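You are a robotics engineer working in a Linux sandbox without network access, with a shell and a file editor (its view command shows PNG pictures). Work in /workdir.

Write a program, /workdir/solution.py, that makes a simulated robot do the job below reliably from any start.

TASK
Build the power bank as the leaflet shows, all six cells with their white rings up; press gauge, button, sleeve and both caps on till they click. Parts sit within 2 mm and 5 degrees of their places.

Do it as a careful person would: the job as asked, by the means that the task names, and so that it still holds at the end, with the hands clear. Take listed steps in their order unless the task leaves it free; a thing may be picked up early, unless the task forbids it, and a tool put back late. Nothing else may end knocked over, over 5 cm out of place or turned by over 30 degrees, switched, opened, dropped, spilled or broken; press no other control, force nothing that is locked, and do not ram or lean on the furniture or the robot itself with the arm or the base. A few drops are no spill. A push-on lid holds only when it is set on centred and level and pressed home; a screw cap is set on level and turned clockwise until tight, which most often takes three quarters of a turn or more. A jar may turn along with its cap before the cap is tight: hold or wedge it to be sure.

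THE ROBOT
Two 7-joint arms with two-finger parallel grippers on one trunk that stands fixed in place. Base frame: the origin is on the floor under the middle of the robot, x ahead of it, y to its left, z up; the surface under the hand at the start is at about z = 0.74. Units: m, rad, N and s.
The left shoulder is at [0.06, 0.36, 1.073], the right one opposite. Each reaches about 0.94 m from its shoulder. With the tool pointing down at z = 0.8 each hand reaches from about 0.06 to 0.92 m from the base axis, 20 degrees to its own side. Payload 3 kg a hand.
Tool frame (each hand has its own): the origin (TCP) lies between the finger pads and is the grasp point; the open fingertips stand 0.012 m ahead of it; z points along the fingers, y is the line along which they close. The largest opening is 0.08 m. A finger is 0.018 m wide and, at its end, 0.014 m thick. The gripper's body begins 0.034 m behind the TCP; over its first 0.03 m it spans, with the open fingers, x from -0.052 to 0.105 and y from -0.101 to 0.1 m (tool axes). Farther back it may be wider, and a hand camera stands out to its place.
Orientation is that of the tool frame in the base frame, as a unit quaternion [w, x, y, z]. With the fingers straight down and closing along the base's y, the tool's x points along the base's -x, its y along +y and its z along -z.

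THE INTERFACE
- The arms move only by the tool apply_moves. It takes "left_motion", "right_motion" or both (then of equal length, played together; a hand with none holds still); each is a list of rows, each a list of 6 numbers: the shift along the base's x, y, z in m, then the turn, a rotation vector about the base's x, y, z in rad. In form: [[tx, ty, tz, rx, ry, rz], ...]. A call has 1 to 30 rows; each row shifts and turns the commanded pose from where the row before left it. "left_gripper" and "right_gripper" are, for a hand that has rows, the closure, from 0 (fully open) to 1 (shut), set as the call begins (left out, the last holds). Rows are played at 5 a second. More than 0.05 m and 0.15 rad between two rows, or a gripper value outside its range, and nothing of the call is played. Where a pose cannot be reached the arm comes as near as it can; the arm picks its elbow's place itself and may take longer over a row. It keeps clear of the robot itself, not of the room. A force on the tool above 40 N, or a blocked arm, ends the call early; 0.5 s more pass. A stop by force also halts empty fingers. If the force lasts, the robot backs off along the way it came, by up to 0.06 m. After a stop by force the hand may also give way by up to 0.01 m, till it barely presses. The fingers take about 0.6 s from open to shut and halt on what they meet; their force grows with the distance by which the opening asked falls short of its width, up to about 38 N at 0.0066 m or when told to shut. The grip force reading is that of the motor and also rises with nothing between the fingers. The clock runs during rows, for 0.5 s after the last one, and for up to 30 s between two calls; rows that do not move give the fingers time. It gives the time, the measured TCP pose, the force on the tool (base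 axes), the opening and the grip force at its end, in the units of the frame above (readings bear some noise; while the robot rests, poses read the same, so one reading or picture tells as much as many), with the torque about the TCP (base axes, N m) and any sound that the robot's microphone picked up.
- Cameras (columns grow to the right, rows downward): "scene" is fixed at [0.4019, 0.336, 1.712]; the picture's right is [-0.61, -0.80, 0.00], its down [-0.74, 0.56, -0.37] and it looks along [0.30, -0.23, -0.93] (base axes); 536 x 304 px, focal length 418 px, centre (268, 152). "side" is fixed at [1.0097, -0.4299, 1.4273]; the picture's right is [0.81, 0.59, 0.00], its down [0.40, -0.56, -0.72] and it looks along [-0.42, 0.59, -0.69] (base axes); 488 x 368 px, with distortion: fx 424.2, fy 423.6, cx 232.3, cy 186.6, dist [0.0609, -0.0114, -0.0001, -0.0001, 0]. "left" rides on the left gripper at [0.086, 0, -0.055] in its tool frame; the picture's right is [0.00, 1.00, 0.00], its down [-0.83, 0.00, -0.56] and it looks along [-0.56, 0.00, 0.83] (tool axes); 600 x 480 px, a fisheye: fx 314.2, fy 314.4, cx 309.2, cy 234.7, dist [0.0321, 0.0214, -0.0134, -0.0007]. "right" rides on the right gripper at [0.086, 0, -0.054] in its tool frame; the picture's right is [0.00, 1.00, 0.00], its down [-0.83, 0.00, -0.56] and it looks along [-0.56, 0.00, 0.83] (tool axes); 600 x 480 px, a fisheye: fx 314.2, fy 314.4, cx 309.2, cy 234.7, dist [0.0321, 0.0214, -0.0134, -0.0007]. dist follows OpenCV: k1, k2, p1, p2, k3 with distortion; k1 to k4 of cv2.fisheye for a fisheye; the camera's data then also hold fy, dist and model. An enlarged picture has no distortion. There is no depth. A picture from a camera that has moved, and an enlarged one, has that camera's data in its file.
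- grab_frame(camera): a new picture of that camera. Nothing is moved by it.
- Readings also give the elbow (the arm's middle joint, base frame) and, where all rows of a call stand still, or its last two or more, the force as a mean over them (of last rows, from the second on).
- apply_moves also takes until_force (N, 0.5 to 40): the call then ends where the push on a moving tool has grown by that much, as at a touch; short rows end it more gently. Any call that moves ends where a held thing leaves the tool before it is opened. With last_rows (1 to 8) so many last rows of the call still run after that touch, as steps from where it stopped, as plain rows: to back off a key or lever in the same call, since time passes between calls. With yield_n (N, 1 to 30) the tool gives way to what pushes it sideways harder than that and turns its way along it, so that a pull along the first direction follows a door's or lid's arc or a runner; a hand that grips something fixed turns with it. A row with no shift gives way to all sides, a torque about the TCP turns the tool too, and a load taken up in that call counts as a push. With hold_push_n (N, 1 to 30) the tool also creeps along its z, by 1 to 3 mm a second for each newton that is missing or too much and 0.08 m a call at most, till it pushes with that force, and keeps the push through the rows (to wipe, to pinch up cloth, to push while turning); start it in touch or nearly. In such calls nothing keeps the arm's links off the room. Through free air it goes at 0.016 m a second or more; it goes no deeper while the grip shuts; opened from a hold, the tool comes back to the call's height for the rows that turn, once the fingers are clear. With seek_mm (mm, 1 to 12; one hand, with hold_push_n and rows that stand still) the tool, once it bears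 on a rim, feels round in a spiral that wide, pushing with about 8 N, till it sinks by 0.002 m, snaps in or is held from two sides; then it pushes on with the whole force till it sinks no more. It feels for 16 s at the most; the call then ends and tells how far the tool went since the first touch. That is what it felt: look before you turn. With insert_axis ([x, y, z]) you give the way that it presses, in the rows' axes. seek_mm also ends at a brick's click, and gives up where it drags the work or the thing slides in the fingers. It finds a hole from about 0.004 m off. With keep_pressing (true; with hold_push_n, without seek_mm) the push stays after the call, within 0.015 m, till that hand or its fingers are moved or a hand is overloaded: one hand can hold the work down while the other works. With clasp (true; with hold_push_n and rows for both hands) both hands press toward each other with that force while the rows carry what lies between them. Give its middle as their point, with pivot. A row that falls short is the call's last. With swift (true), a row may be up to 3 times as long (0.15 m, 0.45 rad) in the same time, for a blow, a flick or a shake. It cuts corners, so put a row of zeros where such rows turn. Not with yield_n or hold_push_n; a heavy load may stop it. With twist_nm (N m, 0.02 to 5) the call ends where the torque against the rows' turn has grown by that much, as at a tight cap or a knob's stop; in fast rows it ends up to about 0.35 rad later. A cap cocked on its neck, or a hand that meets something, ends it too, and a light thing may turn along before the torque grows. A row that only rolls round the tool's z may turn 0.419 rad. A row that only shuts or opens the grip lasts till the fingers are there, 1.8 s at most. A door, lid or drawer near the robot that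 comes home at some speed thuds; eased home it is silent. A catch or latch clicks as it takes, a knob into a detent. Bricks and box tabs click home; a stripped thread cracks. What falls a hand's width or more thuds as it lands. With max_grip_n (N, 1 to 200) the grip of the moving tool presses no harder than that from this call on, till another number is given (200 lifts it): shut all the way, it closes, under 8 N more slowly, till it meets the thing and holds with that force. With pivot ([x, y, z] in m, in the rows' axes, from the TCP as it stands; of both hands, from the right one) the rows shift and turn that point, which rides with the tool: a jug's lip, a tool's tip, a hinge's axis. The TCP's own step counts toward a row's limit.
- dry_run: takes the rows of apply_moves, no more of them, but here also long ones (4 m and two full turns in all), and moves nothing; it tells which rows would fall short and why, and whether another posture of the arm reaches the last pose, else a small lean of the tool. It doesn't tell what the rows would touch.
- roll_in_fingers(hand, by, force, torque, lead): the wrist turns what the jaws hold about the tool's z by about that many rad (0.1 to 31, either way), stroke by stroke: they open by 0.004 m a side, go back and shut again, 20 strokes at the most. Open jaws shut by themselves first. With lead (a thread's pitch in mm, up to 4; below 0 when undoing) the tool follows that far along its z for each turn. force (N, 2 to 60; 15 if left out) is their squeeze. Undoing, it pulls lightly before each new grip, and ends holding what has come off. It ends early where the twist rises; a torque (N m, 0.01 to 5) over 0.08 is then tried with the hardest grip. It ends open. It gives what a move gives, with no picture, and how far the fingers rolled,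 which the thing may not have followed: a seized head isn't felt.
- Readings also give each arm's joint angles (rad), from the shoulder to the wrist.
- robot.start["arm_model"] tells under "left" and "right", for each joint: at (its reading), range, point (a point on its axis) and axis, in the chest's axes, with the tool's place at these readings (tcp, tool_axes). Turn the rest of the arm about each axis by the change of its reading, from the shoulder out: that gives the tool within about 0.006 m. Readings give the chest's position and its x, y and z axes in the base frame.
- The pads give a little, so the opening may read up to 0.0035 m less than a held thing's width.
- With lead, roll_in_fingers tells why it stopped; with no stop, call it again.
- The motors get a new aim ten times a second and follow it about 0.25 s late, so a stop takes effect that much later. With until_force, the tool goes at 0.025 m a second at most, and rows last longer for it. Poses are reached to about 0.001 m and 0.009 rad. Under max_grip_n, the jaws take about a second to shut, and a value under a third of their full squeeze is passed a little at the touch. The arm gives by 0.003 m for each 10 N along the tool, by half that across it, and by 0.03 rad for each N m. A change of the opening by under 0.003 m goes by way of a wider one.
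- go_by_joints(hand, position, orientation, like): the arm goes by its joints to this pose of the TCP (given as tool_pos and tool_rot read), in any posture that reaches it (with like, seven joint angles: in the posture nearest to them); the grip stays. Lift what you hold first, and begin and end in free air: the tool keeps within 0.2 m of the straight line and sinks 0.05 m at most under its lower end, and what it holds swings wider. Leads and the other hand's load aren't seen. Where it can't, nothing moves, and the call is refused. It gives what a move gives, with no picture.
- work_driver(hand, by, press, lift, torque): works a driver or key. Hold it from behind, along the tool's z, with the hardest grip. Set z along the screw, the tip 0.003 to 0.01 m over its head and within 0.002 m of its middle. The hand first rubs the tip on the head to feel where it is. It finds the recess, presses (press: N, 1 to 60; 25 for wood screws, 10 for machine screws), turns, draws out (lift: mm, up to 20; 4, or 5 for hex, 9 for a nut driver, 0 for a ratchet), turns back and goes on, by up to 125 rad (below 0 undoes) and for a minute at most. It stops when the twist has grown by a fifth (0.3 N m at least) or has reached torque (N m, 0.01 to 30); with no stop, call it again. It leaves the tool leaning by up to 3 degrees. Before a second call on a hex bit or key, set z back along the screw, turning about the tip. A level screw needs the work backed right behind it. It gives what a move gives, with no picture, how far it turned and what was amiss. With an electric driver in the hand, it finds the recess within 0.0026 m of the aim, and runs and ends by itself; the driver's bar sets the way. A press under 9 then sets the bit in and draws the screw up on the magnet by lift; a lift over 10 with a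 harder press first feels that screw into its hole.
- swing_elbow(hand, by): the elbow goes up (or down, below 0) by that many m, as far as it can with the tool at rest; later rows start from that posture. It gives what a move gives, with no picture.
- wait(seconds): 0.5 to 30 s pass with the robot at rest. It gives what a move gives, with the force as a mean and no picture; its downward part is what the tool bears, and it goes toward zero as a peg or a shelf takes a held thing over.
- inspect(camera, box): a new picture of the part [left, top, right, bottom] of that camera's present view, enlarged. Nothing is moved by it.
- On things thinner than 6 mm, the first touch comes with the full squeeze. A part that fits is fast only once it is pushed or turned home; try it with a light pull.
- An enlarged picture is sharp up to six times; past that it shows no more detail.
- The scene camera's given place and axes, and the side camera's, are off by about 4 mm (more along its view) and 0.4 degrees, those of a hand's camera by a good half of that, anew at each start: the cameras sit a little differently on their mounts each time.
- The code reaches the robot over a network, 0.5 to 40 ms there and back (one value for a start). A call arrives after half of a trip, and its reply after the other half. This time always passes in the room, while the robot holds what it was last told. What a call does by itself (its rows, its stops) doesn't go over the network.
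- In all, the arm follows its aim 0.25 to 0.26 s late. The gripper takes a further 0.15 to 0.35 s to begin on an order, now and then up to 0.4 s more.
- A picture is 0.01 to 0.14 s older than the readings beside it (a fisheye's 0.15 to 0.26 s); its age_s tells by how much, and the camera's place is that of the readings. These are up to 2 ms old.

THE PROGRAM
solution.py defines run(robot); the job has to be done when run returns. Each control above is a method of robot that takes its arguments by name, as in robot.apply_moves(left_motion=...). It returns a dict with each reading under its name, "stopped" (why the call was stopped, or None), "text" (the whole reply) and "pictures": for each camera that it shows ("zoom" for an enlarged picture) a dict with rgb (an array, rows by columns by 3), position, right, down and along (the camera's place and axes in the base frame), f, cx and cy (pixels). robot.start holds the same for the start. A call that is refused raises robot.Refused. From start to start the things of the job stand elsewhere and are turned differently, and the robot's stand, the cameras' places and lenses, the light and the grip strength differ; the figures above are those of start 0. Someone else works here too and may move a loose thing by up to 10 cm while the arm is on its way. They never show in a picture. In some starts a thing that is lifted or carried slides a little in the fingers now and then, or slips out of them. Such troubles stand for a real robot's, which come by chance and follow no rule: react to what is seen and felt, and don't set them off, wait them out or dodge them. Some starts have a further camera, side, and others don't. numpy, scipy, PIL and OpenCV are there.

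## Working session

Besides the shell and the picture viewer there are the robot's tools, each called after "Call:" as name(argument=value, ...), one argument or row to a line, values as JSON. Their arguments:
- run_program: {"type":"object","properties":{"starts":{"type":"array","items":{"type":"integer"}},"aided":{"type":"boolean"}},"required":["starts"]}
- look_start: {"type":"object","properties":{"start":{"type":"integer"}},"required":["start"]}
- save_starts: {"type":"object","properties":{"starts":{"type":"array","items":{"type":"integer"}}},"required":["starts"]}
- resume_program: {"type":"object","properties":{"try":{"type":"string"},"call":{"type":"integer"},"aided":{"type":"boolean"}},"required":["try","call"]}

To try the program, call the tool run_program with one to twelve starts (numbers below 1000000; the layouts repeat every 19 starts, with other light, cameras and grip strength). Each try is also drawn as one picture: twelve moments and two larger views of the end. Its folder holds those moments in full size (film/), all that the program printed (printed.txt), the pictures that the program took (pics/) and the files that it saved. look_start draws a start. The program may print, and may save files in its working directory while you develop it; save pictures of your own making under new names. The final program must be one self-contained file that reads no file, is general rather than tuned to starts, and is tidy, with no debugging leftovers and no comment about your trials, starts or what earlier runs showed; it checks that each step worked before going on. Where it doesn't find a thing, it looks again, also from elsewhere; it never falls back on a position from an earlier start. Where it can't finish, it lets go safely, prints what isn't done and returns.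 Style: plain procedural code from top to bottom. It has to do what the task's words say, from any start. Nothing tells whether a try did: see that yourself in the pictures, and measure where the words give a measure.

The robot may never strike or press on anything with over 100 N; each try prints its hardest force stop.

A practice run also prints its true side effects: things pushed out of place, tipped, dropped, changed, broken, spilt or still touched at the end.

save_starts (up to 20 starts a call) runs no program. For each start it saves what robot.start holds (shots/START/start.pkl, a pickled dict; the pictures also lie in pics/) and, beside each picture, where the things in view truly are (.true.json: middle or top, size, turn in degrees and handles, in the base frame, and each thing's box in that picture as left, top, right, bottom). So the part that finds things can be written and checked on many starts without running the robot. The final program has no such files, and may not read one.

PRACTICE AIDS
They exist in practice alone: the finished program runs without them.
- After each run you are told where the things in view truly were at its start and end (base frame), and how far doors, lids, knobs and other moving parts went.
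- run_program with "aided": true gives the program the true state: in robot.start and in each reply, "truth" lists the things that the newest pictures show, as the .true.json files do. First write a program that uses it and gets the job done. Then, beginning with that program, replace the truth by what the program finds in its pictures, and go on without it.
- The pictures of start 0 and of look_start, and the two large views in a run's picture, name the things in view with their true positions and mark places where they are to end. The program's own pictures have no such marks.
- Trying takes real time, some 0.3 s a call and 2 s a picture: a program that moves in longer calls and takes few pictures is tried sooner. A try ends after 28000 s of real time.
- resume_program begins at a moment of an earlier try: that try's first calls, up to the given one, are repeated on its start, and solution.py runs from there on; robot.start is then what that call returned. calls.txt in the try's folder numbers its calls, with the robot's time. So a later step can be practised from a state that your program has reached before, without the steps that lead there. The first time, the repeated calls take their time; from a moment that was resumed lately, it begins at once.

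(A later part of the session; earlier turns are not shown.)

```bash
cd /workdir; cat src/p8*; cat src/p4*
```

```text
# ---------------------------------------------------------------- the job

def new_step(name, base, place, mouth, grips, turns=(0, 180), rest=0.0, clear=0.0, leeway=3.0, push=10.0, guides=None,
             clicks=False):
    """A step of the leaflet; lengths in mm.

    The part goes to that place of its base. Mouth, rest and clear are heights over this seat: where it begins to go in,
    where the fingers let it go, and where it is clear of the stack. It may slide in the fingers by the leeway, and they
    push it in with that force at the most. The guides are the parts by which its seat is found.
    """
    seats = np.array([pose(np.array(place) * MM, yawed(np.radians(yaw))) for yaw in turns])
    return {"name": name, "base": base, "seats": seats, "mouth": mouth * MM, "rest": rest * MM, "clear": max(clear, mouth) * MM,
            "leeway": leeway * MM, "push": push, "grips": [upright_grip(*grip) for grip in grips], "guides": guides or [base],
            "clicks": clicks}


def edge_grips(width, length, *heights):
    return [(0, 0, tips, yaw, size, 0.5 * number + (yaw == 0))
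            for number, tips in enumerate(heights) for yaw, size in ((90, width), (0, length))]


def leaflet_steps():
    """The cells go in in an order, and with the fingers turned and set off, so that these pass the cells already there."""
    cells = [(-10.5, 0, 180, 0), (10.5, 0, 0, 2), (-10.5, 21, 90, 2), (-10.5, -21, -90, 2), (10.5, 21, 45, 5), (10.5, -21, -45, 5)]
    green = new_step("green", "foot", (0, 0, 3), 7, edge_grips(44, 65, -0.3, 0.5), rest=7.5, leeway=2)
    return [
        {"name": "foot", "next": green},
        green,
        new_step("grey", "foot", (0, 0, 4.9), 5.1, edge_grips(44, 65, 6.5), leeway=2),
        *[new_step("cell", "grey", (x, y, 1.6), 10, [(offset, 0, 49, 0, 18.3)], turns=[outward], leeway=2.5)
          for x, y, outward, offset in cells],
        new_step("red", "grey", (0, 0, 58.6), 8, edge_grips(44, 65, 1.8, 5.8), guides=["cell", "grey"], leeway=5),
        new_step("yellow", "red", (0, 0, 9.6), 5.6, edge_grips(43, 64, -0.8, 0.4), rest=0.8, leeway=2),
        new_step("blue", "red", (0, 0, 10.7), 4.5, [(0, 23, 5.5, 90, 15.4), (0, 23, 5.5, 0, 8, 1), (0, 0, 0.4, 90, 43, 2)],
                 guides=["red", "yellow"]),
        new_step("gauge", "blue", (0, 0, 1.6), 2, [(0, 0, 3.5, 90, 26), (0, 0, 5.8, 90, 26, 0.7)], leeway=2, clicks=True),
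        new_step("button", "blue", (*SWITCH_PLACE, 4.8), 2.7, [(0, 0, 2.5, 0, 10), (0, 0, 5.8, 0, 10, 0.7)],
                 turns=(90, 270), leeway=2, clicks=True),
        new_step("sleeve", "foot", (0, 0, 4), 6, edge_grips(52.3, 73.3, 66), clear=87, leeway=8, clicks=True),
        new_step("top cap", "sleeve", (0, 0, 76), 10.5, edge_grips(52.2, 73.2, 4), rest=1.3, leeway=3.5, push=5, clicks=True),
        new_step("dust cap", "blue", (*PORT_PLACE, 6.2), 6.5, [(0, 0, 10.5, 90, 12), (0, 0, 10.5, 0, 4, 1)],
                 rest=1.7, push=7, guides=["blue", "top cap"], clicks=True),
    ]


def is_in_reach(plan):
    """Asks the arm whether it can follow a plan, and notes the pose that it can't take."""
    hand, goals = plan["hand"], []
    for frame in (grip_frame(plan), plan["goal"] @ plan["grip"]["tool"]):
        goals += [shifted(frame, 0.07 * UP), frame, shifted(frame, 0.07 * UP)]
        if not reaches(hand, goals):
            STATE["failures"].append((hand, frame, 5.0))
            return False
    return True


def do_step(step):
    """Moves things till the step's part is in its place."""
    for _ in range(24):
        targets = [thing for thing in loose_things() if thing["name"] == step["name"]]
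        plan = next_transfer(step, targets) if targets else None
        if not plan:
            unexamined = [thing for thing in targets if "views" not in thing]
            if not unexamined:
                STATE["unsure"] = True
                raise Trouble(f"there is no way to take the {step['name']}" if targets else f"the {step['name']} was not found")
            examine_anyhow(unexamined[0])
            continue
        hand, thing = plan["hand"], plan["thing"]
        use(hand)
        if not is_in_reach(plan):
            continue
        STATE["trying"] = [(hand, grip_frame(plan), 0.7)]
        if not any(view["hand"] == hand for view in thing.get("views", [])):
            go_over(hand, thing, grip_frame(plan), opening_for(plan["grip"]["width"], plan["margin"]))
            examine(hand, thing)
            continue
        take(plan)
        if "seat" in plan:
            insert(step, plan)
            return
        set_down(plan["goal"], plan["put_margin"])
        if thing["name"] == step["name"] == "foot" and tilt_of(thing["pose"]) < 0.1:
            go_over(hand, thing, tool(hand))
            examine(hand, thing)
            if thing["flat"] and tilt_of(thing["pose"]) < 0.1:
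                thing["step"] = step
                STATE["stack"].append(thing)
                return
    raise Trouble(f"the {step['name']} doesn't come nearer to its place")


def free_hand():
    """Sets down what is held on a free place: flat, or else with the tool leaning as it did when it took it."""
    held = STATE["held"]
    hand, thing, maps = held["hand"], held["thing"], obstacles(things_at_rest())
    move(hand, [[shifted(tool(hand), 0.015 * UP)]], 5 * MM)
    maps[TIGHT] = np.where(maps[TIGHT] < TABLE_Z + 6 * MM, maps[TIGHT] - 3 * MM, maps[TIGHT])
    axis = np.argmax(np.abs(thing["pose"][2, :3]))
    for upward in (np.eye(3)[axis] * np.sign(thing["pose"][2, axis]), held["up"] @ held["grip"][:3, :3]):
        pick = {"hand": hand, "grip": {"tool": inverse(held["grip"]), "width": held["width"]}, "cost": 0.0}
        for plan in transfers([pick], *free_places(thing, upward, STATE["things"], []), maps):
            if reaches(hand, [plan["goal"] @ pick["grip"]["tool"]]):
                return set_down(plan["goal"], plan["put_margin"])
    raise Trouble(f"there is no free place for the {thing['name']}")


def clear_hands():
    """Leaves both hands empty and away from the table."""
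    for attempt in range(4):
        try:
            if STATE["held"] and attempt < 3:
                free_hand()
            elif STATE["held"]:
                STATE["unsure"], hand = True, STATE["held"]["hand"]
                lower(hand, tool(hand)[2, 3] - TABLE_Z, 3, 4 * MM)
                let_go(hand, TIGHT)
            for hand in (STATE["hand"], other(STATE["hand"])):
                go_home(hand)
            return
        except (Trouble, STATE["robot"].Refused) as trouble:
            print(f"While clearing the hands: {trouble}.")


def steps_left(steps):
    return without(steps, *[thing["step"] for thing in STATE["stack"]])


def build(steps):
    """Does the steps in their order, each again after a setback, till they are done or one has failed too often."""
    setbacks = {id(step): 0 for step in steps}
    while steps_left(steps) and max(setbacks.values()) < 7:
        step = steps_left(steps)[0]
        try:
            if STATE["unsure"] or setbacks[id(step)] > 1:
                survey()
                step = steps_left(steps)[0]
            do_step(step)
            print(f"The {step['name']} is in place.")
        except (Trouble, STATE["robot"].Refused) as trouble:
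            print(f"Trouble with the {step['name']}: {trouble}.")
            setbacks[id(step)] += 1
            STATE["failures"] += STATE.pop("trying", [])
            clear_hands()


def run(robot):
    begin(robot)
    for hand in HANDS:
        move(hand, [[HOME[hand]]], opening=0.08)
        calibrate(hand)
    steps = leaflet_steps()
    build(steps)
    clear_hands()
    left = ", ".join(step["name"] for step in steps_left(steps))
    print(f"Not done: {left}." if left else "The power bank is built.")
# ---------------------------------------------------------------- fitting shapes to pictures

RAY_STEPS = 0.5 - 0.5 * np.cos(np.pi * (np.arange(72) + 0.7) / 72.4)
EDGE_BINS = np.arange(-9, 10)
EDGE_KERNEL = np.exp(-0.5 * ((EDGE_BINS[2:-2, None] - np.arange(-40, 41) / 4) / 1.1) ** 2).astype(np.float32)
EDGE_MIX = np.array([[1 / 3, 1 / 3, 1 / 3], [1.2, -1.2, 0], [0.7, 0.7, -1.4]], np.float32).T

# How far a pose may be off before a fit: along x, y and z, then about them. The last two are in the tool's axes.
LOOSE = (10 * MM, 10 * MM, 5 * MM, 0.2, 0.2, 0.3)
NEAR = (4 * MM, 4 * MM, 1 * MM, 0.05, 0.05, 0.1)
LEVEL = (10 * MM, 10 * MM, 0.02 * MM, 0.0005, 0.0005, 0.3)
STEADY = (1 * MM, 1 * MM, 0.05 * MM, 0.001, 0.001, 0.02)
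ASKEW = (2 * MM, 2 * MM, 3 * MM, 0.1, 0.1, 0.05)
IN_GRIP = (0.7 * MM, 0.4 * MM, 0.3 * MM, 0.015, 0.025, 0.02)
SLID = (4 * MM, 0.4 * MM, 4 * MM, 0.03, 0.15, 0.03)

HUES = {"table": (166, 40, 0.06), "green": (178, 16, 0.24), "purple": (-70, 24, 0.11), "red": (33, 14, 0.38),
        "yellow": (82, 12, 0.36), "blue": (-112, 17, 0.27), "orange": (62, 13, 0.33), "teal": (-150, 18, 0.22),
        "pink": (10, 15, 0.14)}
CHROMA = np.array([[1, -1, 0] / np.sqrt(2), [1, 1, -2] / np.sqrt(6)], np.float32).T


def colour_table():
    """How much each colour looks like each of COLOURS, by its two chroma values and its brightness."""
    a, b, light = grid(np.arange(-96, 97) / 64, np.arange(-96, 97) / 64, np.arange(-12, 4) / 4).T
    hue, depth = np.arctan2(b, a), np.hypot(a, b)
    plain = 1 / (1 + (depth / 0.14) ** 4)
    looks = {"air": np.ones(len(a)), "black": plain * np.clip(-light / 0.9, 0.3, 1), "metal": 0.5 + plain / 2,
             "grey": plain * np.clip(-light / 0.3, 0.4, 1), "white": np.clip(1.7 + light, 0, 1) / (1 + (depth / 0.08) ** 4)}
    for name, (centre, width, least) in HUES.items():
        looks[name] = np.exp(-(wrapped(hue - np.radians(centre)) / np.radians(width)) ** 4) * depth ** 4 / (depth ** 4 + least ** 4)
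    looks["table"] = looks["table"] * (1 - looks["green"]) * np.clip(2.2 + light, 0, 1)
    return (255 * np.array([looks[name] for name in COLOURS])).astype(np.uint8)


LOOKS = colour_table()


def colour_codes(view, colours):
    """The columns of LOOKS for colours of this view."""
    if "light" not in view:
        view["light"] = np.log(np.quantile(view["rgb"][::8, ::8, 1], 0.9) + 10)
    logs = np.log(colours) - STATE["white"].get(view["hand"], 0)
    chroma = np.clip(logs @ CHROMA * 64 + 96.5, 0, 192).astype(int)
    return (chroma[..., 0] * 193 + chroma[..., 1]) * 16 + np.clip((logs.mean(-1) - view["light"]) * 4 + 12.5, 0, 15).astype(int)


def camera_of(view):
    return view["tool"] @ STATE["mount"][view["hand"]]


def pixels_of(view, points):
    local = into(camera_of(view), points)
    return view["centre"] + view["f"] * local[..., :2] / np.maximum(local[..., 2:], 1e-3)


def framed(view, pixels):
    return ((pixels > 3) & (pixels < np.array(view["rgb"].shape[1::-1]) - 4)).all(-1)


def sample(view, pixels, level=0):
    """The picture's colours at these pixels, a little above zero, from a copy halved that many times."""
    if "pyramid" not in view:
        view["pyramid"] = [cv2.GaussianBlur((view["rgb"].astype(np.uint16) + 10) * 128, (0, 0), 0.8)]
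    while len(view["pyramid"]) <= level:
        view["pyramid"].append(cv2.pyrDown(view["pyramid"][-1]))
    where = (pixels / 2 ** level).astype(np.float32).reshape(len(pixels), -1, 2)
    found = cv2.remap(view["pyramid"][level], where, None, cv2.INTER_LINEAR, borderMode=cv2.BORDER_REPLICATE)
    return found.reshape(*pixels.shape[:-1], 3).astype(np.float32) / 128


def crossing(low, high, start, spans, reach):
    """Where lines from a start enter and leave a box, in shares of their spans."""
    near, far = (low - start) / (spans + 1e-12), (high - start) / (spans + 1e-12)
    near, far = np.minimum(near, far).T, np.maximum(near, far).T
    return np.maximum(np.maximum(near[0], near[1]), np.maximum(near[2], 0)), \
        np.minimum(np.minimum(far[0], far[1]), np.minimum(far[2], reach))


def first_met(thing, eye, points, reach=1.0):
    """The colour that each line from the eye meets first in the thing, going that many times as far as its point."""
    start = into(thing["pose"], eye)
    spans = into(thing["pose"], points) - start
    enter, leave = crossing(*thing["shape"]["corners"][[0, -1]], start, spans, reach)
    near, met = enter < leave, np.zeros(len(points), int)
    if near.any():
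        parts = enter[near, None] + (leave - enter)[near, None] * RAY_STEPS
        found = stuff(thing["shape"], np.moveaxis(start[:, None, None] + parts * spans[near].T[..., None], 0, 2))
        met[near] = found[np.arange(len(found)), np.argmax(found > 0, 1)]
    return met


def in_sight(view, points, things):
    """Which points lie within the picture, hidden neither by the things nor by the fingers."""
    seen, eye = framed(view, pixels_of(view, points)), camera_of(view)[:3, 3]
    if not seen.any():
        return seen
    centre = points[seen].mean(0)
    extent, ahead = norm(points[seen] - centre).max(), unit(centre - eye)
    for thing in things:
        offset = middle(thing) - eye
        if seen.any() and norm(offset - ahead * (offset @ ahead)) < extent + thing["shape"]["radius"]:
            seen[seen] = first_met(thing, eye, points[seen]) == 0
    start = into(view["tool"], eye)
    spans = into(view["tool"], points) - start
    for low, high in gripper_boxes(view["gap"])[:4]:
        for side in ([1, 1, 1], [1, -1, 1]):
            enter, leave = crossing(low - 0.7 * MM, high + 0.7 * MM, start * side, spans * side, 1.0)
            seen &= enter > leave
    return seen


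def finger_marks(view):
    ends = np.array(FINGER_EDGES) * MM + [0, view["gap"] / 2, 0]
    ends = np.vstack([ends, ends * [1, -1, 1]])
    marks = np.array([(start + part * (end - start), unit(end - start))
                      for start, end in ends for part in np.linspace(0.1, 0.9, 20)])
    return marks[framed(view, pixels_of(view, marks[:, 0]))]


def edge_marks_from(thing, eye):
    """The thing's edge points as seen from there, with their directions and the ways into the air, in its own frame."""
    posts = thing["shape"]["posts"]
    to_eye = into(thing["pose"], eye)[:2] - posts[:, :2]
    graze = np.arccos(np.minimum(posts[:, 3] / norm(to_eye), 1))
    angles = np.arctan2(to_eye[:, 1], to_eye[:, 0]) + posts[:, 6] * graze
    ways = np.c_[np.cos(angles), np.sin(angles), np.zeros(len(posts))]
    upright = np.stack([posts[:, :3] + posts[:, 3:4] * ways, np.tile(UP, (len(posts), 1)), ways], 1)
    return np.vstack([thing["shape"]["rims"], upright[(ways[:, :2] * posts[:, 4:6] >= 0).all(1) & (graze > 0.3)]])


def edge_marks(thing, view, others=(), every=1):
    """The visible edge points of a thing and their directions, in its own frame."""
    if thing["name"] == "fingers":
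        return finger_marks(view)
    marks = edge_marks_from(thing, camera_of(view)[:3, 3])[::every]
    lifted = out_of(thing["pose"], marks[:, 0] + 2.5 * thing["shape"]["pitch"] * marks[:, 2])
    return marks[in_sight(view, lifted, [thing] + without(others, thing)), :2]


def edge_lines(frame, marks, view):
    """For edge marks: their places in the camera's frame, their pixels and the normals of their edges there."""
    relative = inverse(camera_of(view)) @ frame
    local, along = out_of(relative, marks[:, 0]), marks[:, 1] @ relative[:3, :3].T
    flat = local[:, :2] / local[:, 2:]
    runs = unit(along[:, :2] - flat * along[:, 2:])
    return local, view["centre"] + view["f"] * flat, np.c_[-runs[:, 1], runs[:, 0]]


def edge_sides(thing, marks, view):
    """The colours that should show on the two sides of each marked edge; 0 where the thing itself doesn't show."""
    if thing["name"] == "fingers":
        return np.zeros((2, len(marks)), int)
    local, _, normals = edge_lines(thing["pose"], marks, view)
    step = np.c_[normals, np.zeros(len(marks))] * np.maximum(0.4 * MM, 1.5 * local[:, 2:] / view["f"])
    camera = camera_of(view)
    return np.array([first_met(thing, camera[:3, 3], out_of(camera, local + side * step), 3) for side in (-1, 1)])


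def side_match(codes, sides):
    """How well the colours on both sides of each place of a profile fit those that should show there."""
    match = 1.0
    for way, own, beyond in ((-1, *sides), (1, *sides[::-1])):
        foreign = (own == 0) & (beyond >= COLOURS.index("green"))
        looks = np.where(foreign[:, None], 255 - LOOKS[beyond[:, None], codes], LOOKS[own[:, None], codes]) / 255
        near, far = [looks[:, np.clip(np.arange(2, len(EDGE_BINS) - 2) + way * bins, 0, len(EDGE_BINS) - 1)] for bins in (2, 4)]
        match = match * (0.3 + 0.7 * np.maximum(near, 0.8 * far))
    return match


def edge_peaks(thing, marks, sides, view, step, centre):
    """Looks across each marked edge in steps of that length for the picture's edges.

    Gives their strengths, their places in steps, and how many steps each mark moves with a shift
    of the thing and with a turn about that centre.
    """
    local, pixels, normals = edge_lines(thing["pose"], marks, view)
    stride = np.maximum(step * view["f"] / local[:, 2], 0.6)
    level = int(np.clip(np.log2(np.median(stride) / 0.8), 0, 4))
    profile = sample(view, pixels[:, None] + EDGE_BINS[:, None] * (normals * stride[:, None])[:, None], level)
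    slope = norm((profile[:, 2:] - profile[:, :-2]) / profile.mean(1, keepdims=True) @ EDGE_MIX)
    before, at, after = slope[:, :-2], slope[:, 1:-1], slope[:, 2:]
    contrast = norm(np.log(profile[:, 3:-1] / profile[:, 1:-3]) @ EDGE_MIX)
    strengths = ((at > before) & (at >= after)) * np.clip(np.sqrt(contrast) / 0.35 - 0.4, 0, 1.6)
    strengths *= side_match(colour_codes(view, profile), sides)
    places = EDGE_BINS[2:-2] + np.clip(0.5 * (before - after) / np.minimum(before - 2 * at + after, -1e-6), -0.5, 0.5)
    camera = camera_of(view)
    gradient = np.c_[normals, -np.sum(normals * local[:, :2], 1) / local[:, 2]] @ camera[:3, :3].T
    rates = np.c_[gradient, np.cross(out_of(camera, local) - centre, gradient)]
    return strengths, places, norm(marks[:, 1:2]), rates * (view["f"] / local[:, 2] / stride)[:, None]


def best_change(strengths, places, trust, rates, prior, expected, tries):
    """The change of pose that lays the marks on the strongest edges, sought from several beginnings."""
    support, pull = strengths @ EDGE_KERNEL, (strengths * places) @ EDGE_KERNEL
    share, firsts = trust[:, 0] * min(1, 150 / trust.sum()), np.arange(len(rates)) * 81
    weight = share[:, None] / (support + 0.5)
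    support, weight, pull = [each.astype(np.float32).ravel() for each in (support, weight * support, weight * pull)]
    spread = np.linalg.cholesky(np.linalg.inv(rates.T @ rates / len(rates) + 4 * prior))
    changes = RANDOM.normal(size=(tries, 6)) * np.linspace(0, 1.6, tries)[:, None] @ spread.T
    products = (rates[:, :, None] * rates[:, None]).reshape(-1, 36)
    for _ in range(7):
        bins = np.clip(changes @ (4 * rates.T) + 40.5, 0, 80).astype(int) + firsts
        certainty = (weight.take(bins) @ products).reshape(-1, 6, 6)
        changes = np.linalg.solve(certainty + prior, (pull.take(bins) @ rates + prior @ expected)[..., None])[..., 0]
    found = support.take(bins)
    strain = np.sum((changes - expected) @ prior * (changes - expected), 1) / 2
    best = np.argmax(found @ share - strain)
    return changes[best], float(np.minimum(found[best], 1) @ share / share.sum())


def refine(group, views, radii, others=(), slack=LOOSE, axes=np.eye(3), every=1, tries=40):
    """Fits a rigid group of things to the pictures and gives the share of its visible edges that they confirm.

    Each radius (mm) is one round of search. The slack tells how far the pose may be off, along and about the axes.
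    """
    prior = np.kron(np.eye(2), axes.T) / np.array(slack)[:, None]
    moved, score, group[0]["marks"] = np.zeros(6), 0.0, 0.0
    for number, radius in enumerate(radii):
        if number % 2 == 0:
            sights = [(thing, edge_marks(thing, view, group + without(others, *group), every), view)
                      for thing in group for view in views]
            sights = [(thing, marks, edge_sides(thing, marks, view), view)
                      for thing, marks, view in sights if len(marks) * every >= 12]
        if not sights:
            return 0.0
        centre = middle(group[0])
        peaks = [np.vstack(each) for each in zip(*[edge_peaks(*sight, radius * MM / 6, centre) for sight in sights])]
        change, score = best_change(*peaks, prior.T @ prior, -moved, tries)
        rotation = turn(change[3:])
        for thing in group:
            thing["pose"] = pose(centre + change[:3] - rotation @ centre, rotation) @ thing["pose"]
        group[0]["marks"] = peaks[2].sum()
        moved += change
    return score


def fit_mount(hand, views):
    """Corrects the camera's mount by where it sees the open fingers."""
    fingers = {"name": "fingers", "pose": np.eye(4), "shape": {"middle": np.zeros(3)}}
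    views = [dict(view, tool=np.eye(4), gap=0.08) for view in views]
    score = refine([fingers], views, (7, 5, 3, 1.5, 0.7, 0.4), slack=[2.5 * MM] * 3 + [0.003] * 3, tries=150)
    STATE["mount"][hand] = inverse(fingers["pose"]) @ STATE["mount"][hand]
    return score


def calibrate(hand):
    return fit_mount(hand, [shoot(hand, out_of(tool(hand), grid([-12, 12], [34 * side, 58 * side], [-9, 14]) * MM))
                            for side in (-1, 1)])
```

```bash
cd /workdir; cat src/p5*
```

```text
# ---------------------------------------------------------------- the heights of what stands on the table

GROUND_LOW, GROUND_SIZE, GROUND_PITCH = np.array([0.36, -0.45]), (500, 860), 1.5 * MM


def ground_cells(points):
    return np.clip(((points[..., :2] - GROUND_LOW) / GROUND_PITCH).astype(int), 0, np.array(GROUND_SIZE) - 1)


def ground(things):
    """A map of the greatest height of these things over each place of the table."""
    heights = np.full(GROUND_SIZE, TABLE_Z, np.float32)
    for thing in things:
        points, reach = cloud(thing), 7 if "tray" in thing["name"] else 18
        cells = ground_cells(points)
        low, high = cells.min(0), cells.max(0) + 1
        patch = np.zeros(high - low + 4 * reach, np.float32)
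        np.maximum.at(patch, tuple((cells - low + 2 * reach).T), points[:, 2].astype(np.float32))
        patch = cv2.morphologyEx(patch, cv2.MORPH_CLOSE, np.ones((2 * reach + 1, 2 * reach + 1)))
        window = heights[low[0]:high[0], low[1]:high[1]]
        np.maximum(window, patch[2 * reach:-2 * reach, 2 * reach:-2 * reach], out=window)
    return heights


def widened(heights, margin):
    size = 2 * round(margin / GROUND_PITCH) + 1
    return cv2.dilate(heights, cv2.getStructuringElement(cv2.MORPH_ELLIPSE, (size, size)))


def heights_at(heights, points):
    cells = ground_cells(points)
    return heights.take(cells[..., 0] * GROUND_SIZE[1] + cells[..., 1])


# ---------------------------------------------------------------- finding the things on the table

FIELD_LOW, FIELD_SIZE, FIELD_PITCH = np.array([0.48, -0.32]), (264, 512), 2 * MM
LEVELS = TABLE_Z + MM * np.arange(1, 90, 4)
EDGE_WAYS = np.arange(6) * np.pi / 6
FLOORS = [0, 5, 13]
SURE = 0.6
ALIKE = [{"cell tray", "board tray"}, {"grey", "foot", "top cap"}]
TWINS = {"top cap": [(0, 0, 180)], "blue": [(0, 0, 180)], "gauge": [(90, 0, 0), (180, 0, 0), (270, 0, 0)]}

# For each kind of thing: how many there are, how often it looks the same in a turn about its z,
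# the heights (mm) over the table at which it is sought, and the turns (degrees about x, about y) in which it may rest.
KINDS = {
    "cell tray": (1, 1, [0], [(0, 0)]),
    "board tray": (1, 1, [0], [(0, 0)]),
    "leaflet": (1, 1, [0], [(59, 0)]),
    "sleeve": (1, 2, [0, 5], [(0, 0), (90, 0), (0, 90)]),
    "cell": (6, 0, [0, 5], [(0, 0), (22, 0), (45, 0), (68, 0), (90, 0), (180, 0)]),
    "red": (1, 2, FLOORS, [(0, 0)]),
    "blue": (1, 1, FLOORS, [(0, 0)]),
    "yellow": (1, 2, FLOORS, [(0, 0)]),
    "green": (1, 2, FLOORS, [(0, 0)]),
    "button": (1, 0, [0, 5], [(0, 0), (90, 0)]),
    "grey": (1, 2, [0, 5], [(0, 0)]),
    "foot": (1, 2, [0, 5], [(0, 0)]),
    "top cap": (1, 1, [0, 5], [(0, 0)]),
    "gauge": (1, 2, [0, 5], [(0, 0), (90, 0), (180, 0), (0, 90)]),
    "dust cap": (1, 2, [0, 5], [(0, 0), (90, 0), (62, 0), (115, 0), (0, 65), (0, 115)]),
}
SQUARELY = {"cell tray": 0, "board tray": 0, "leaflet": -np.pi / 2}


def white_balance(views):
    """The colour cast of a camera, from the bright and least green of what it sees on the table."""
    spots = grid(np.arange(0.58, 0.86, 0.005), np.arange(-0.25, 0.6, 0.005), [TABLE_Z])
    logs = np.log(np.vstack([sample(view, pixels_of(view, spots))[framed(view, pixels_of(view, spots))] for view in views]))
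    logs = logs[logs.mean(1) > np.median(logs.mean(1)) - 0.3]
    pale = logs @ [1, -2, 1]
    logs = logs[pale > np.quantile(pale, 0.8)]
    return np.median(logs - logs.mean(1, keepdims=True), 0)


def flatten(view):
    """The view's colours and edges as seen from above, on the plane of the table, and the corner of that map."""
    camera = camera_of(view)
    rays = np.c_[(grid([0, 1], [0, 1]) * view["rgb"].shape[1::-1] - view["centre"]) / view["f"], np.ones(4)] @ camera[:3, :3].T
    ends = camera[:2, 3] + rays[:, :2] * (camera[2, 3] - TABLE_Z) / np.maximum(-rays[:, 2:], 0.2)
    low = np.maximum(ends.min(0), FIELD_LOW - 0.05)
    size = (np.minimum(ends.max(0), FIELD_LOW + np.array(FIELD_SIZE) * FIELD_PITCH + 0.1) - low) // FIELD_PITCH
    xs, ys = [start + (np.arange(3 * count) - 1) * FIELD_PITCH / 3 for start, count in zip(low, size)]
    pixels = pixels_of(view, grid(xs, ys, [TABLE_Z])).reshape(len(xs), len(ys), 2)
    colours = sample(view, pixels)
    mixed = np.log(colours) @ EDGE_MIX
    dx, dy = cv2.Sobel(mixed, -1, 0, 1) / 4, cv2.Sobel(mixed, -1, 1, 0) / 4
    cosine, sine = np.sum(dy * dy - dx * dx, -1), -2 * np.sum(dx * dy, -1)
    power = np.hypot(cosine, sine) + 1e-9
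    gain = 255 * np.clip(np.sqrt(np.sqrt(power)) / 0.5 - 0.4, 0, 1) / power
    edges = [gain * np.maximum(cosine * float(np.cos(2 * way)) + sine * float(np.sin(2 * way)), 0) for way in EDGE_WAYS]
    shown = framed(view, pixels)
    maps = [*LOOKS.take(colour_codes(view, colours), 1), *[cv2.dilate(edge.astype(np.uint8), np.ones((3, 3))) for edge in edges]]
    return np.dstack([cv2.resize(each * shown, None, fx=1 / 3, fy=1 / 3, interpolation=cv2.INTER_AREA) for each in maps]), low


def paint(mask, things, place):
    """Clears the mask where the things show; of a tray, only its edges. Place gives the cells of points."""
    for thing in things:
        if "tray" in thing["name"]:
            for cell in place(out_of(thing["pose"], thing["shape"]["outline"]))[:, ::-1].round().astype(int).tolist():
                cv2.circle(mask, cell, 2, 0, -1)
        else:
            hull = cv2.convexHull(place(cloud(thing))[:, ::-1].round().astype(np.int32))
            cv2.polylines(cv2.fillConvexPoly(mask, hull, 0), [hull], True, 0, 3)
    return mask


def build_field(views, explained=(), levels=LEVELS):
    """For each level over the table, each colour and each way of an edge: a map of how much all views show it.

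    What the explained things account for is left out.
    """
    flats = []
    for view in views:
        if "flat" not in view:
            view["flat"] = flatten(view)
        (flat, low), eye = view["flat"], camera_of(view)[:3, 3]
        mask = paint(np.ones(flat.shape[:2], np.uint8), explained, lambda points: (
            eye[:2] - low + (points - eye)[:, :2] * (eye[2] - TABLE_Z) / np.maximum(eye[2] - points[:, 2:], 0.02)) / FIELD_PITCH)
        flats.append((flat * mask[..., None], low, eye))
    field = np.zeros((len(LEVELS) + 1, len(COLOURS) + len(EDGE_WAYS), *FIELD_SIZE), np.uint8)
    for maps, level in zip(field, levels):
        total = np.zeros((*FIELD_SIZE, len(maps)), np.uint16)
        for flat, low, eye in flats:
            scale = (eye[2] - level) / (eye[2] - TABLE_Z)
            corner = (eye[:2] + (low - eye[:2]) * scale - FIELD_LOW) / FIELD_PITCH
            first = np.clip(corner, 0, FIELD_SIZE).astype(int)
            last = np.clip(corner + np.array(flat.shape[:2]) * scale, first, FIELD_SIZE).astype(int)
            if (last > first).all():
                warp = np.c_[scale * np.eye(2), (corner - first)[::-1]]
                total[first[0]:last[0], first[1]:last[1]] += cv2.warpAffine(flat, warp, tuple((last - first)[::-1].tolist()))
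        maps[:] = np.moveaxis(total * (15 / np.maximum(total[..., :1], 500).astype(np.float32)) + 0.5, 2, 0)
    return field


def some(points, count):
    return points[RANDOM.permutation(len(points))[:count]]


def pattern(thing):
    """What a resting thing shows from above.

    These are its edge points across and along, each with its way, then its faces with their colours, and a ring round it.
    """
    shape, frame, eye = thing["shape"], thing["pose"], np.array([0.001, 0.001, 50.0])
    marks = edge_marks_from(thing, eye)
    marks = marks[first_met(thing, eye, out_of(frame, marks[:, 0] + 2.5 * shape["pitch"] * marks[:, 2])) == 0]
    ways = marks[:, 1] @ frame[:3, :3].T
    edges = np.c_[out_of(frame, marks[:, 0]), np.arctan2(ways[:, 1], ways[:, 0])][norm(ways[:, :2]) > 0.45]
    across = np.abs(np.sin(edges[:, 3])) < 0.7
    faces = np.c_[out_of(frame, shape["skin"]), shape["colours"]][shape["normals"] @ frame[2, :3] > -0.3]
    covers = first_met(thing, eye, faces[:, :3] + MM * UP)
    shown = (covers == 0) | (covers == faces[:, 3]) | (norm(shape["half"]) < shape["height"] / 4)
    faces = faces[shown & (faces[:, 3] != COLOURS.index("metal"))]
    ring = faces[:, :3] + (4 * MM + shape["radius"] / 10) * unit(RANDOM.normal(size=(len(faces), 3)) * [1, 1, 0])
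    ring = ring[first_met(thing, eye, ring, 1.1) == 0]
    return [some(points[points[:, 2] < LEVELS[-1] - 5 * MM], 33) for points in (edges[across], edges[~across], faces, ring)]


def field_sum(field, points, channels, weight):
    """For each place of the field, the weighted mean of the channels at these points round it, in 12000ths."""
    count = FIELD_SIZE[0] * FIELD_SIZE[1]
    x, y = np.round(points[:, :2] / FIELD_PITCH).astype(int).T
    starts = ((np.abs(points[:, 2:3] - LEVELS).argmin(1) * field.shape[1] + channels) * FIELD_SIZE[0] + x) * FIELD_SIZE[1] + y
    scores = np.zeros(count, np.int16)
    for group in np.array_split(starts, len(starts) // 17 + 1):
        total = np.zeros(count, np.uint8)
        for start in group:
            total += field.ravel()[start:start + count]
        scores += total * np.int16(round(800 * weight / max(len(points), 1)))
    return scores.reshape(FIELD_SIZE)


def pattern_scores(field, name, across, along, faces, ring):
    """The score of a pattern at each place of the field."""
    sides = []
    for edges in (across, along):
        ways = np.round(edges[:, 3] / EDGE_WAYS[1]).astype(int)
        sides.append(field_sum(field, edges, len(COLOURS) + ways % 6, 1.0)
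                     + field_sum(field, edges[::3], len(COLOURS) + (ways[::3] + 3) % 6, -0.5))
    scores = np.minimum(*sides) // 4 * 3 + np.maximum(*sides) // 4
    own, table = int(np.median(faces[:, 3])), COLOURS.index("table")
    if name in SQUARELY:
        return scores + field_sum(field, faces, table, -0.5) + field_sum(field, ring, table, 0.5)
    if own > table:
        return scores + field_sum(field, faces, faces[:, 3].astype(int), 1.0) + field_sum(field, ring, own, -0.5)
    scores += field_sum(field, faces, faces[:, 3].astype(int), 0.4)
    return scores if COLOURS[own] == "white" else scores + field_sum(field, ring, own, -0.15)


def resting(name, rotation, floor):
    """A thing with this rotation on a floor of that height, its middle over the origin."""
    thing = new_thing(name, pose(rotation=rotation))
    thing["pose"][:3, 3] = np.r_[-middle(thing)[:2], floor - cloud(thing)[:, 2].min()]
    return thing


def guesses(field, name, rest, floors):
    """Poses in which the field shows a thing of this kind that rests that way, the likeliest first."""
    count, symmetry = KINDS[name][:2]
    thing = resting(name, turn(np.radians([*rest, 0])), TABLE_Z)
    patterns, found = pattern(thing), []
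    span = 2 * np.pi / (max(symmetry, 1) if rest[0] % 180 == rest[1] == 0 else 1)
    steps = 1 if symmetry == 0 and rest[0] % 180 == 0 else int(span * norm(cloud(thing)[:, :2]).max() / (3.5 * MM)) + 1
    yaws = SQUARELY[name] + np.radians(np.arange(-12, 13)) if name in SQUARELY else np.arange(steps) * span / steps
    for sector in np.array_split(yaws, 1 if name in SQUARELY else min(len(yaws), round(span / 1.6))):
        frames = [pose([0, 0, floor * MM], yawed(yaw)) for yaw in sector for floor in floors]
        scores = []
        for frame in frames:
            across, along, faces, ring = [np.c_[out_of(frame, points[:, :3]), points[:, 3:]] for points in patterns]
            twist = [0, 0, 0, np.arctan2(frame[1, 0], frame[0, 0])]
            scores.append(pattern_scores(field, name, across + twist, along + twist, faces, ring))
        best = np.max(scores, 0)
        for _ in range(count + 5):
            cell = np.unravel_index(best.argmax(), FIELD_SIZE)
            frame = frames[np.argmax([each[cell] for each in scores])] @ thing["pose"]
            found.append((best[cell] / 12000, shifted(frame, [*(FIELD_LOW + np.array(cell) * FIELD_PITCH), 0])))
            cv2.circle(best, (int(cell[1]), int(cell[0])), int(thing["shape"]["half"].min() / FIELD_PITCH) + 2, 0, -1)
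    found.sort(key=lambda each: -each[0])
    return found


def clashes(thing, things):
    """Whether one of the things, of much the same colour, already takes this one's place."""
    for each in things:
        if each["name"] == thing["name"] or any({each["name"], thing["name"]} <= group for group in ALIKE):
            for inner, outer in ((thing, each), (each, thing)):
                box = outer["shape"]["corners"][-1] - outer["shape"]["middle"]
                if (np.abs(into(outer["pose"], middle(inner)) - outer["shape"]["middle"]) < box + 7 * MM).all():
                    return True
    return False


def views_of(thing, views):
    return [view for view in views if framed(view, pixels_of(view, cloud(thing)[::9])).mean() > 0.05]


def turned_over(thing, angles):
    """The thing's pose after a turn (degrees) about its own middle."""
    centre = pose(thing["shape"]["middle"])
    return thing["pose"] @ centre @ pose(rotation=turn(np.radians(angles))) @ inverse(centre)


def choose_pose(thing, frames, views, radii, things):
    """Of the thing's pose and these others, takes the one whose edges the views confirm best."""
    twins = [dict(thing, pose=frame) for frame in [thing["pose"], *frames]]
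    scores = np.array([refine([twin], views, radii, without(things, thing), tries=20) for twin in twins])
    evidence = (scores - 0.6 * scores.max()) * [twin["marks"] * (1 + 0.03 * twin["pose"][2, 2]) for twin in twins]
    thing["pose"] = twins[np.argmax(evidence)]["pose"]


def find_ring(cell, views, things):
    """Turns a cell's pose so that its top is the end where a ring stands out round the middle."""
    angles = np.arange(16) * np.pi / 8
    circles = np.vstack([np.c_[np.cos(angles), np.sin(angles), 0 * angles] * radius * MM for radius in (5.4, 1.8)])
    contrasts = cell.setdefault("contrasts", [[], []])
    for end, way in enumerate((-1, 1)):
        points, outward = out_of(cell["pose"], circles + end * cell["shape"]["height"] * UP), way * cell["pose"][:3, 2]
        for view in views:
            if unit(camera_of(view)[:3, 3] - points[0]) @ outward > 0.35 \
                    and in_sight(view, points + MM * outward, without(things, cell)).all():
                light = np.log(sample(view, pixels_of(view, points))[:, 1])
                contrasts[end].append(np.median(light[:16]) - np.median(light[16:]))
    bottom, top = [np.ptp([0, *each]) if each else 0.2 for each in contrasts]
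    if bottom > top and (bottom > 0.2 or len(contrasts[1]) > 1):
        cell["pose"] = turned_over(cell, (180, 0, 0))
        contrasts.reverse()


def tell_sides(thing, views, radii, things):
    """Settles which way round a thing lies that looks much the same both ways."""
    if thing["name"] == "cell":
        find_ring(thing, views, things)
    elif thing["name"] in TWINS:
        choose_pose(thing, [turned_over(thing, angles) for angles in TWINS[thing["name"]]], views, radii, things)


def laid_flat(thing, things):
    """The thing as it would lie on the table or a tray, or None if it is far from that."""
    frame, centre = thing["pose"], middle(thing)
    axis = np.argmax(np.abs(frame[2, :3]))
    normal = frame[:3, axis] * np.sign(frame[2, axis])
    if KINDS[thing["name"]][1] == 0 and axis != 2:
        normal = unit(UP - frame[:3, 2] * frame[2, 2])
    rotation = turn(swing(normal, UP))
    flat = dict(thing, pose=pose(centre - rotation @ centre, rotation) @ frame)
    floors = heights_at(ground([each for each in things if "tray" in each["name"]]), cloud(flat) * 0.75 + centre / 4)
    drop = cloud(flat)[:, 2].min() - np.quantile(floors, 0.8)
    if normal[2] < 0.9 or abs(drop) > 8 * MM:
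        return None
    return dict(flat, pose=shifted(flat["pose"], -drop * UP))


def locate(thing, views, radii, things, slack=LOOSE):
    """Fits a thing to the views: as lying flat, unless they speak clearly against that."""
    score = refine([thing], views, radii, things, slack)
    flat = laid_flat(thing, things)
    flat_score = refine([flat], views, radii, without(things, thing), LEVEL) if flat else 0.0
    thing["flat"] = flat_score > 0.88 * score
    if thing["flat"]:
        thing["pose"], score = flat["pose"], flat_score
    return score


def best_apart(tried, things, count):
    """The best of the tried things that clash neither with each other nor with the things."""
    chosen = []
    for thing in sorted(tried, key=lambda each: -each["score"]):
        if len(chosen) < count and not clashes(thing, things + chosen):
            chosen.append(thing)
    return chosen


def find_kind(field, views, name, count, things):
    tried, sure = [], []
    slack = LEVEL if name in SQUARELY else LOOSE
    for rest in KINDS[name][3]:
        found = [(likeness, new_thing(name, frame)) for likeness, frame in guesses(field, name, rest, KINDS[name][2])]
        for likeness, thing in [each for each in found if not clashes(each[1], things + sure)][:count + 3]:
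            if clashes(thing, sure):
                continue
            seen = views_of(thing, views)
            edges = refine([thing], seen, (7, 5, 3.5, 3), things + sure, slack, every=2 - (name in SQUARELY))
            doubts = sum(kind == name and norm(place - middle(thing)) < 0.01 for kind, place in STATE["mistakes"])
            thing["score"] = edges * likeness * 0.6 ** doubts
            tried.append(thing)
            sure = best_apart([each for each in tried if each["score"] > SURE], things, count)
            if len(sure) == count:
                return sure
    return best_apart(tried, things, count)


def find_things(views, field, known):
    """All the things that the views show, beside those that are known."""
    things = list(known)
    for name, (count, *_) in KINDS.items():
        count -= sum(thing["name"] == name for thing in known)
        if count <= 0:
            continue
        if name in ("top cap", "gauge", "dust cap"):
            field = build_field(views, things, LEVELS[:9])
        for thing in find_kind(field, views, name, count, things):
            if name not in SQUARELY:
                locate(thing, views_of(thing, views), (5, 3, 2.5), things)
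                tell_sides(thing, views_of(thing, views), (4, 3), things)
            if name in SQUARELY or thing["score"] > (0.25 if name in ("button", "cell") else 0.1):
                things.append(thing)
    return things


def find_stack(views, field):
    """Finds what has been built, near its last place or else wherever its top part shows."""
    stack, tried = STATE["stack"], []
    top = [thing for thing in stack if thing["name"] not in ("cell", "gauge", "button", "dust cap")][-1]
    height = (top["pose"][2, 3] - stack[0]["pose"][2, 3]) / MM
    for frame in [top["pose"]] + [each[1] for each in guesses(field, top["name"], (0, 0), [height, height + 5])[:4]]:
        for twist in (0, np.pi):
            change = frame @ pose(rotation=yawed(twist)) @ inverse(top["pose"])
            group = [dict(thing, pose=change @ thing["pose"]) for thing in stack]
            tried.append((refine(group, views_of(group[0], views), (7, 5, 3.5, 3), slack=LEVEL, every=2), group))
        if tried[0][0] > 0.4:
            break
    scores = [score + 0.05 * (number == 0) for number, (score, _) in enumerate(tried)]
    for thing, found in zip(stack, tried[np.argmax(scores)][1]):
        thing["pose"] = found["pose"]


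def photograph_table(hand, columns):
    """Pictures of the table in front of this arm from three sides, from other places at each survey."""
    use(hand)
    views, offset = [], 0.025 * np.sin(STATE["surveys"] * np.array([2.0, 1.3, 0.0]))
    for (x, y), yaw, order in (((0.76, 0.1), -1.4, 1), ((0.6, 0.0), 0.0, -1), ((0.75, -0.1), 1.25, 1)):
        for column in columns[::order]:
            rotation = yawed(yaw) @ DOWN
            frame = pose([x, column + y, 1.055] + offset - rotation @ STATE["mount"][hand][:3, 3], rotation)
            while strain(hand, frame) >= 1 and frame[0, 3] > 0.5:
                frame = shifted(frame, [-0.01, 0, 0])
            with suppress(Trouble):
                move(hand, [[frame]])
            views += [shoot(hand, grid(row + np.array([-0.125, 0, 0.125]), column + np.array([-0.13, 0, 0.13]), [TABLE_Z]))
                      for row in (0.635, 0.865)]
    with suppress(Trouble):
        move(hand, [[HOME[hand]]])
    if hand not in STATE["white"]:
        STATE["white"][hand] = white_balance(views)
    return views


def survey():
    views = photograph_table("right", [-0.16]) + photograph_table("left", [0.08, 0.32, 0.56])
    field = build_field(views)
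    if STATE["stack"]:
        find_stack(views, field)
    STATE.update(things=find_things(views, field, STATE["stack"]), unsure=False, surveys=STATE["surveys"] + 1)
```

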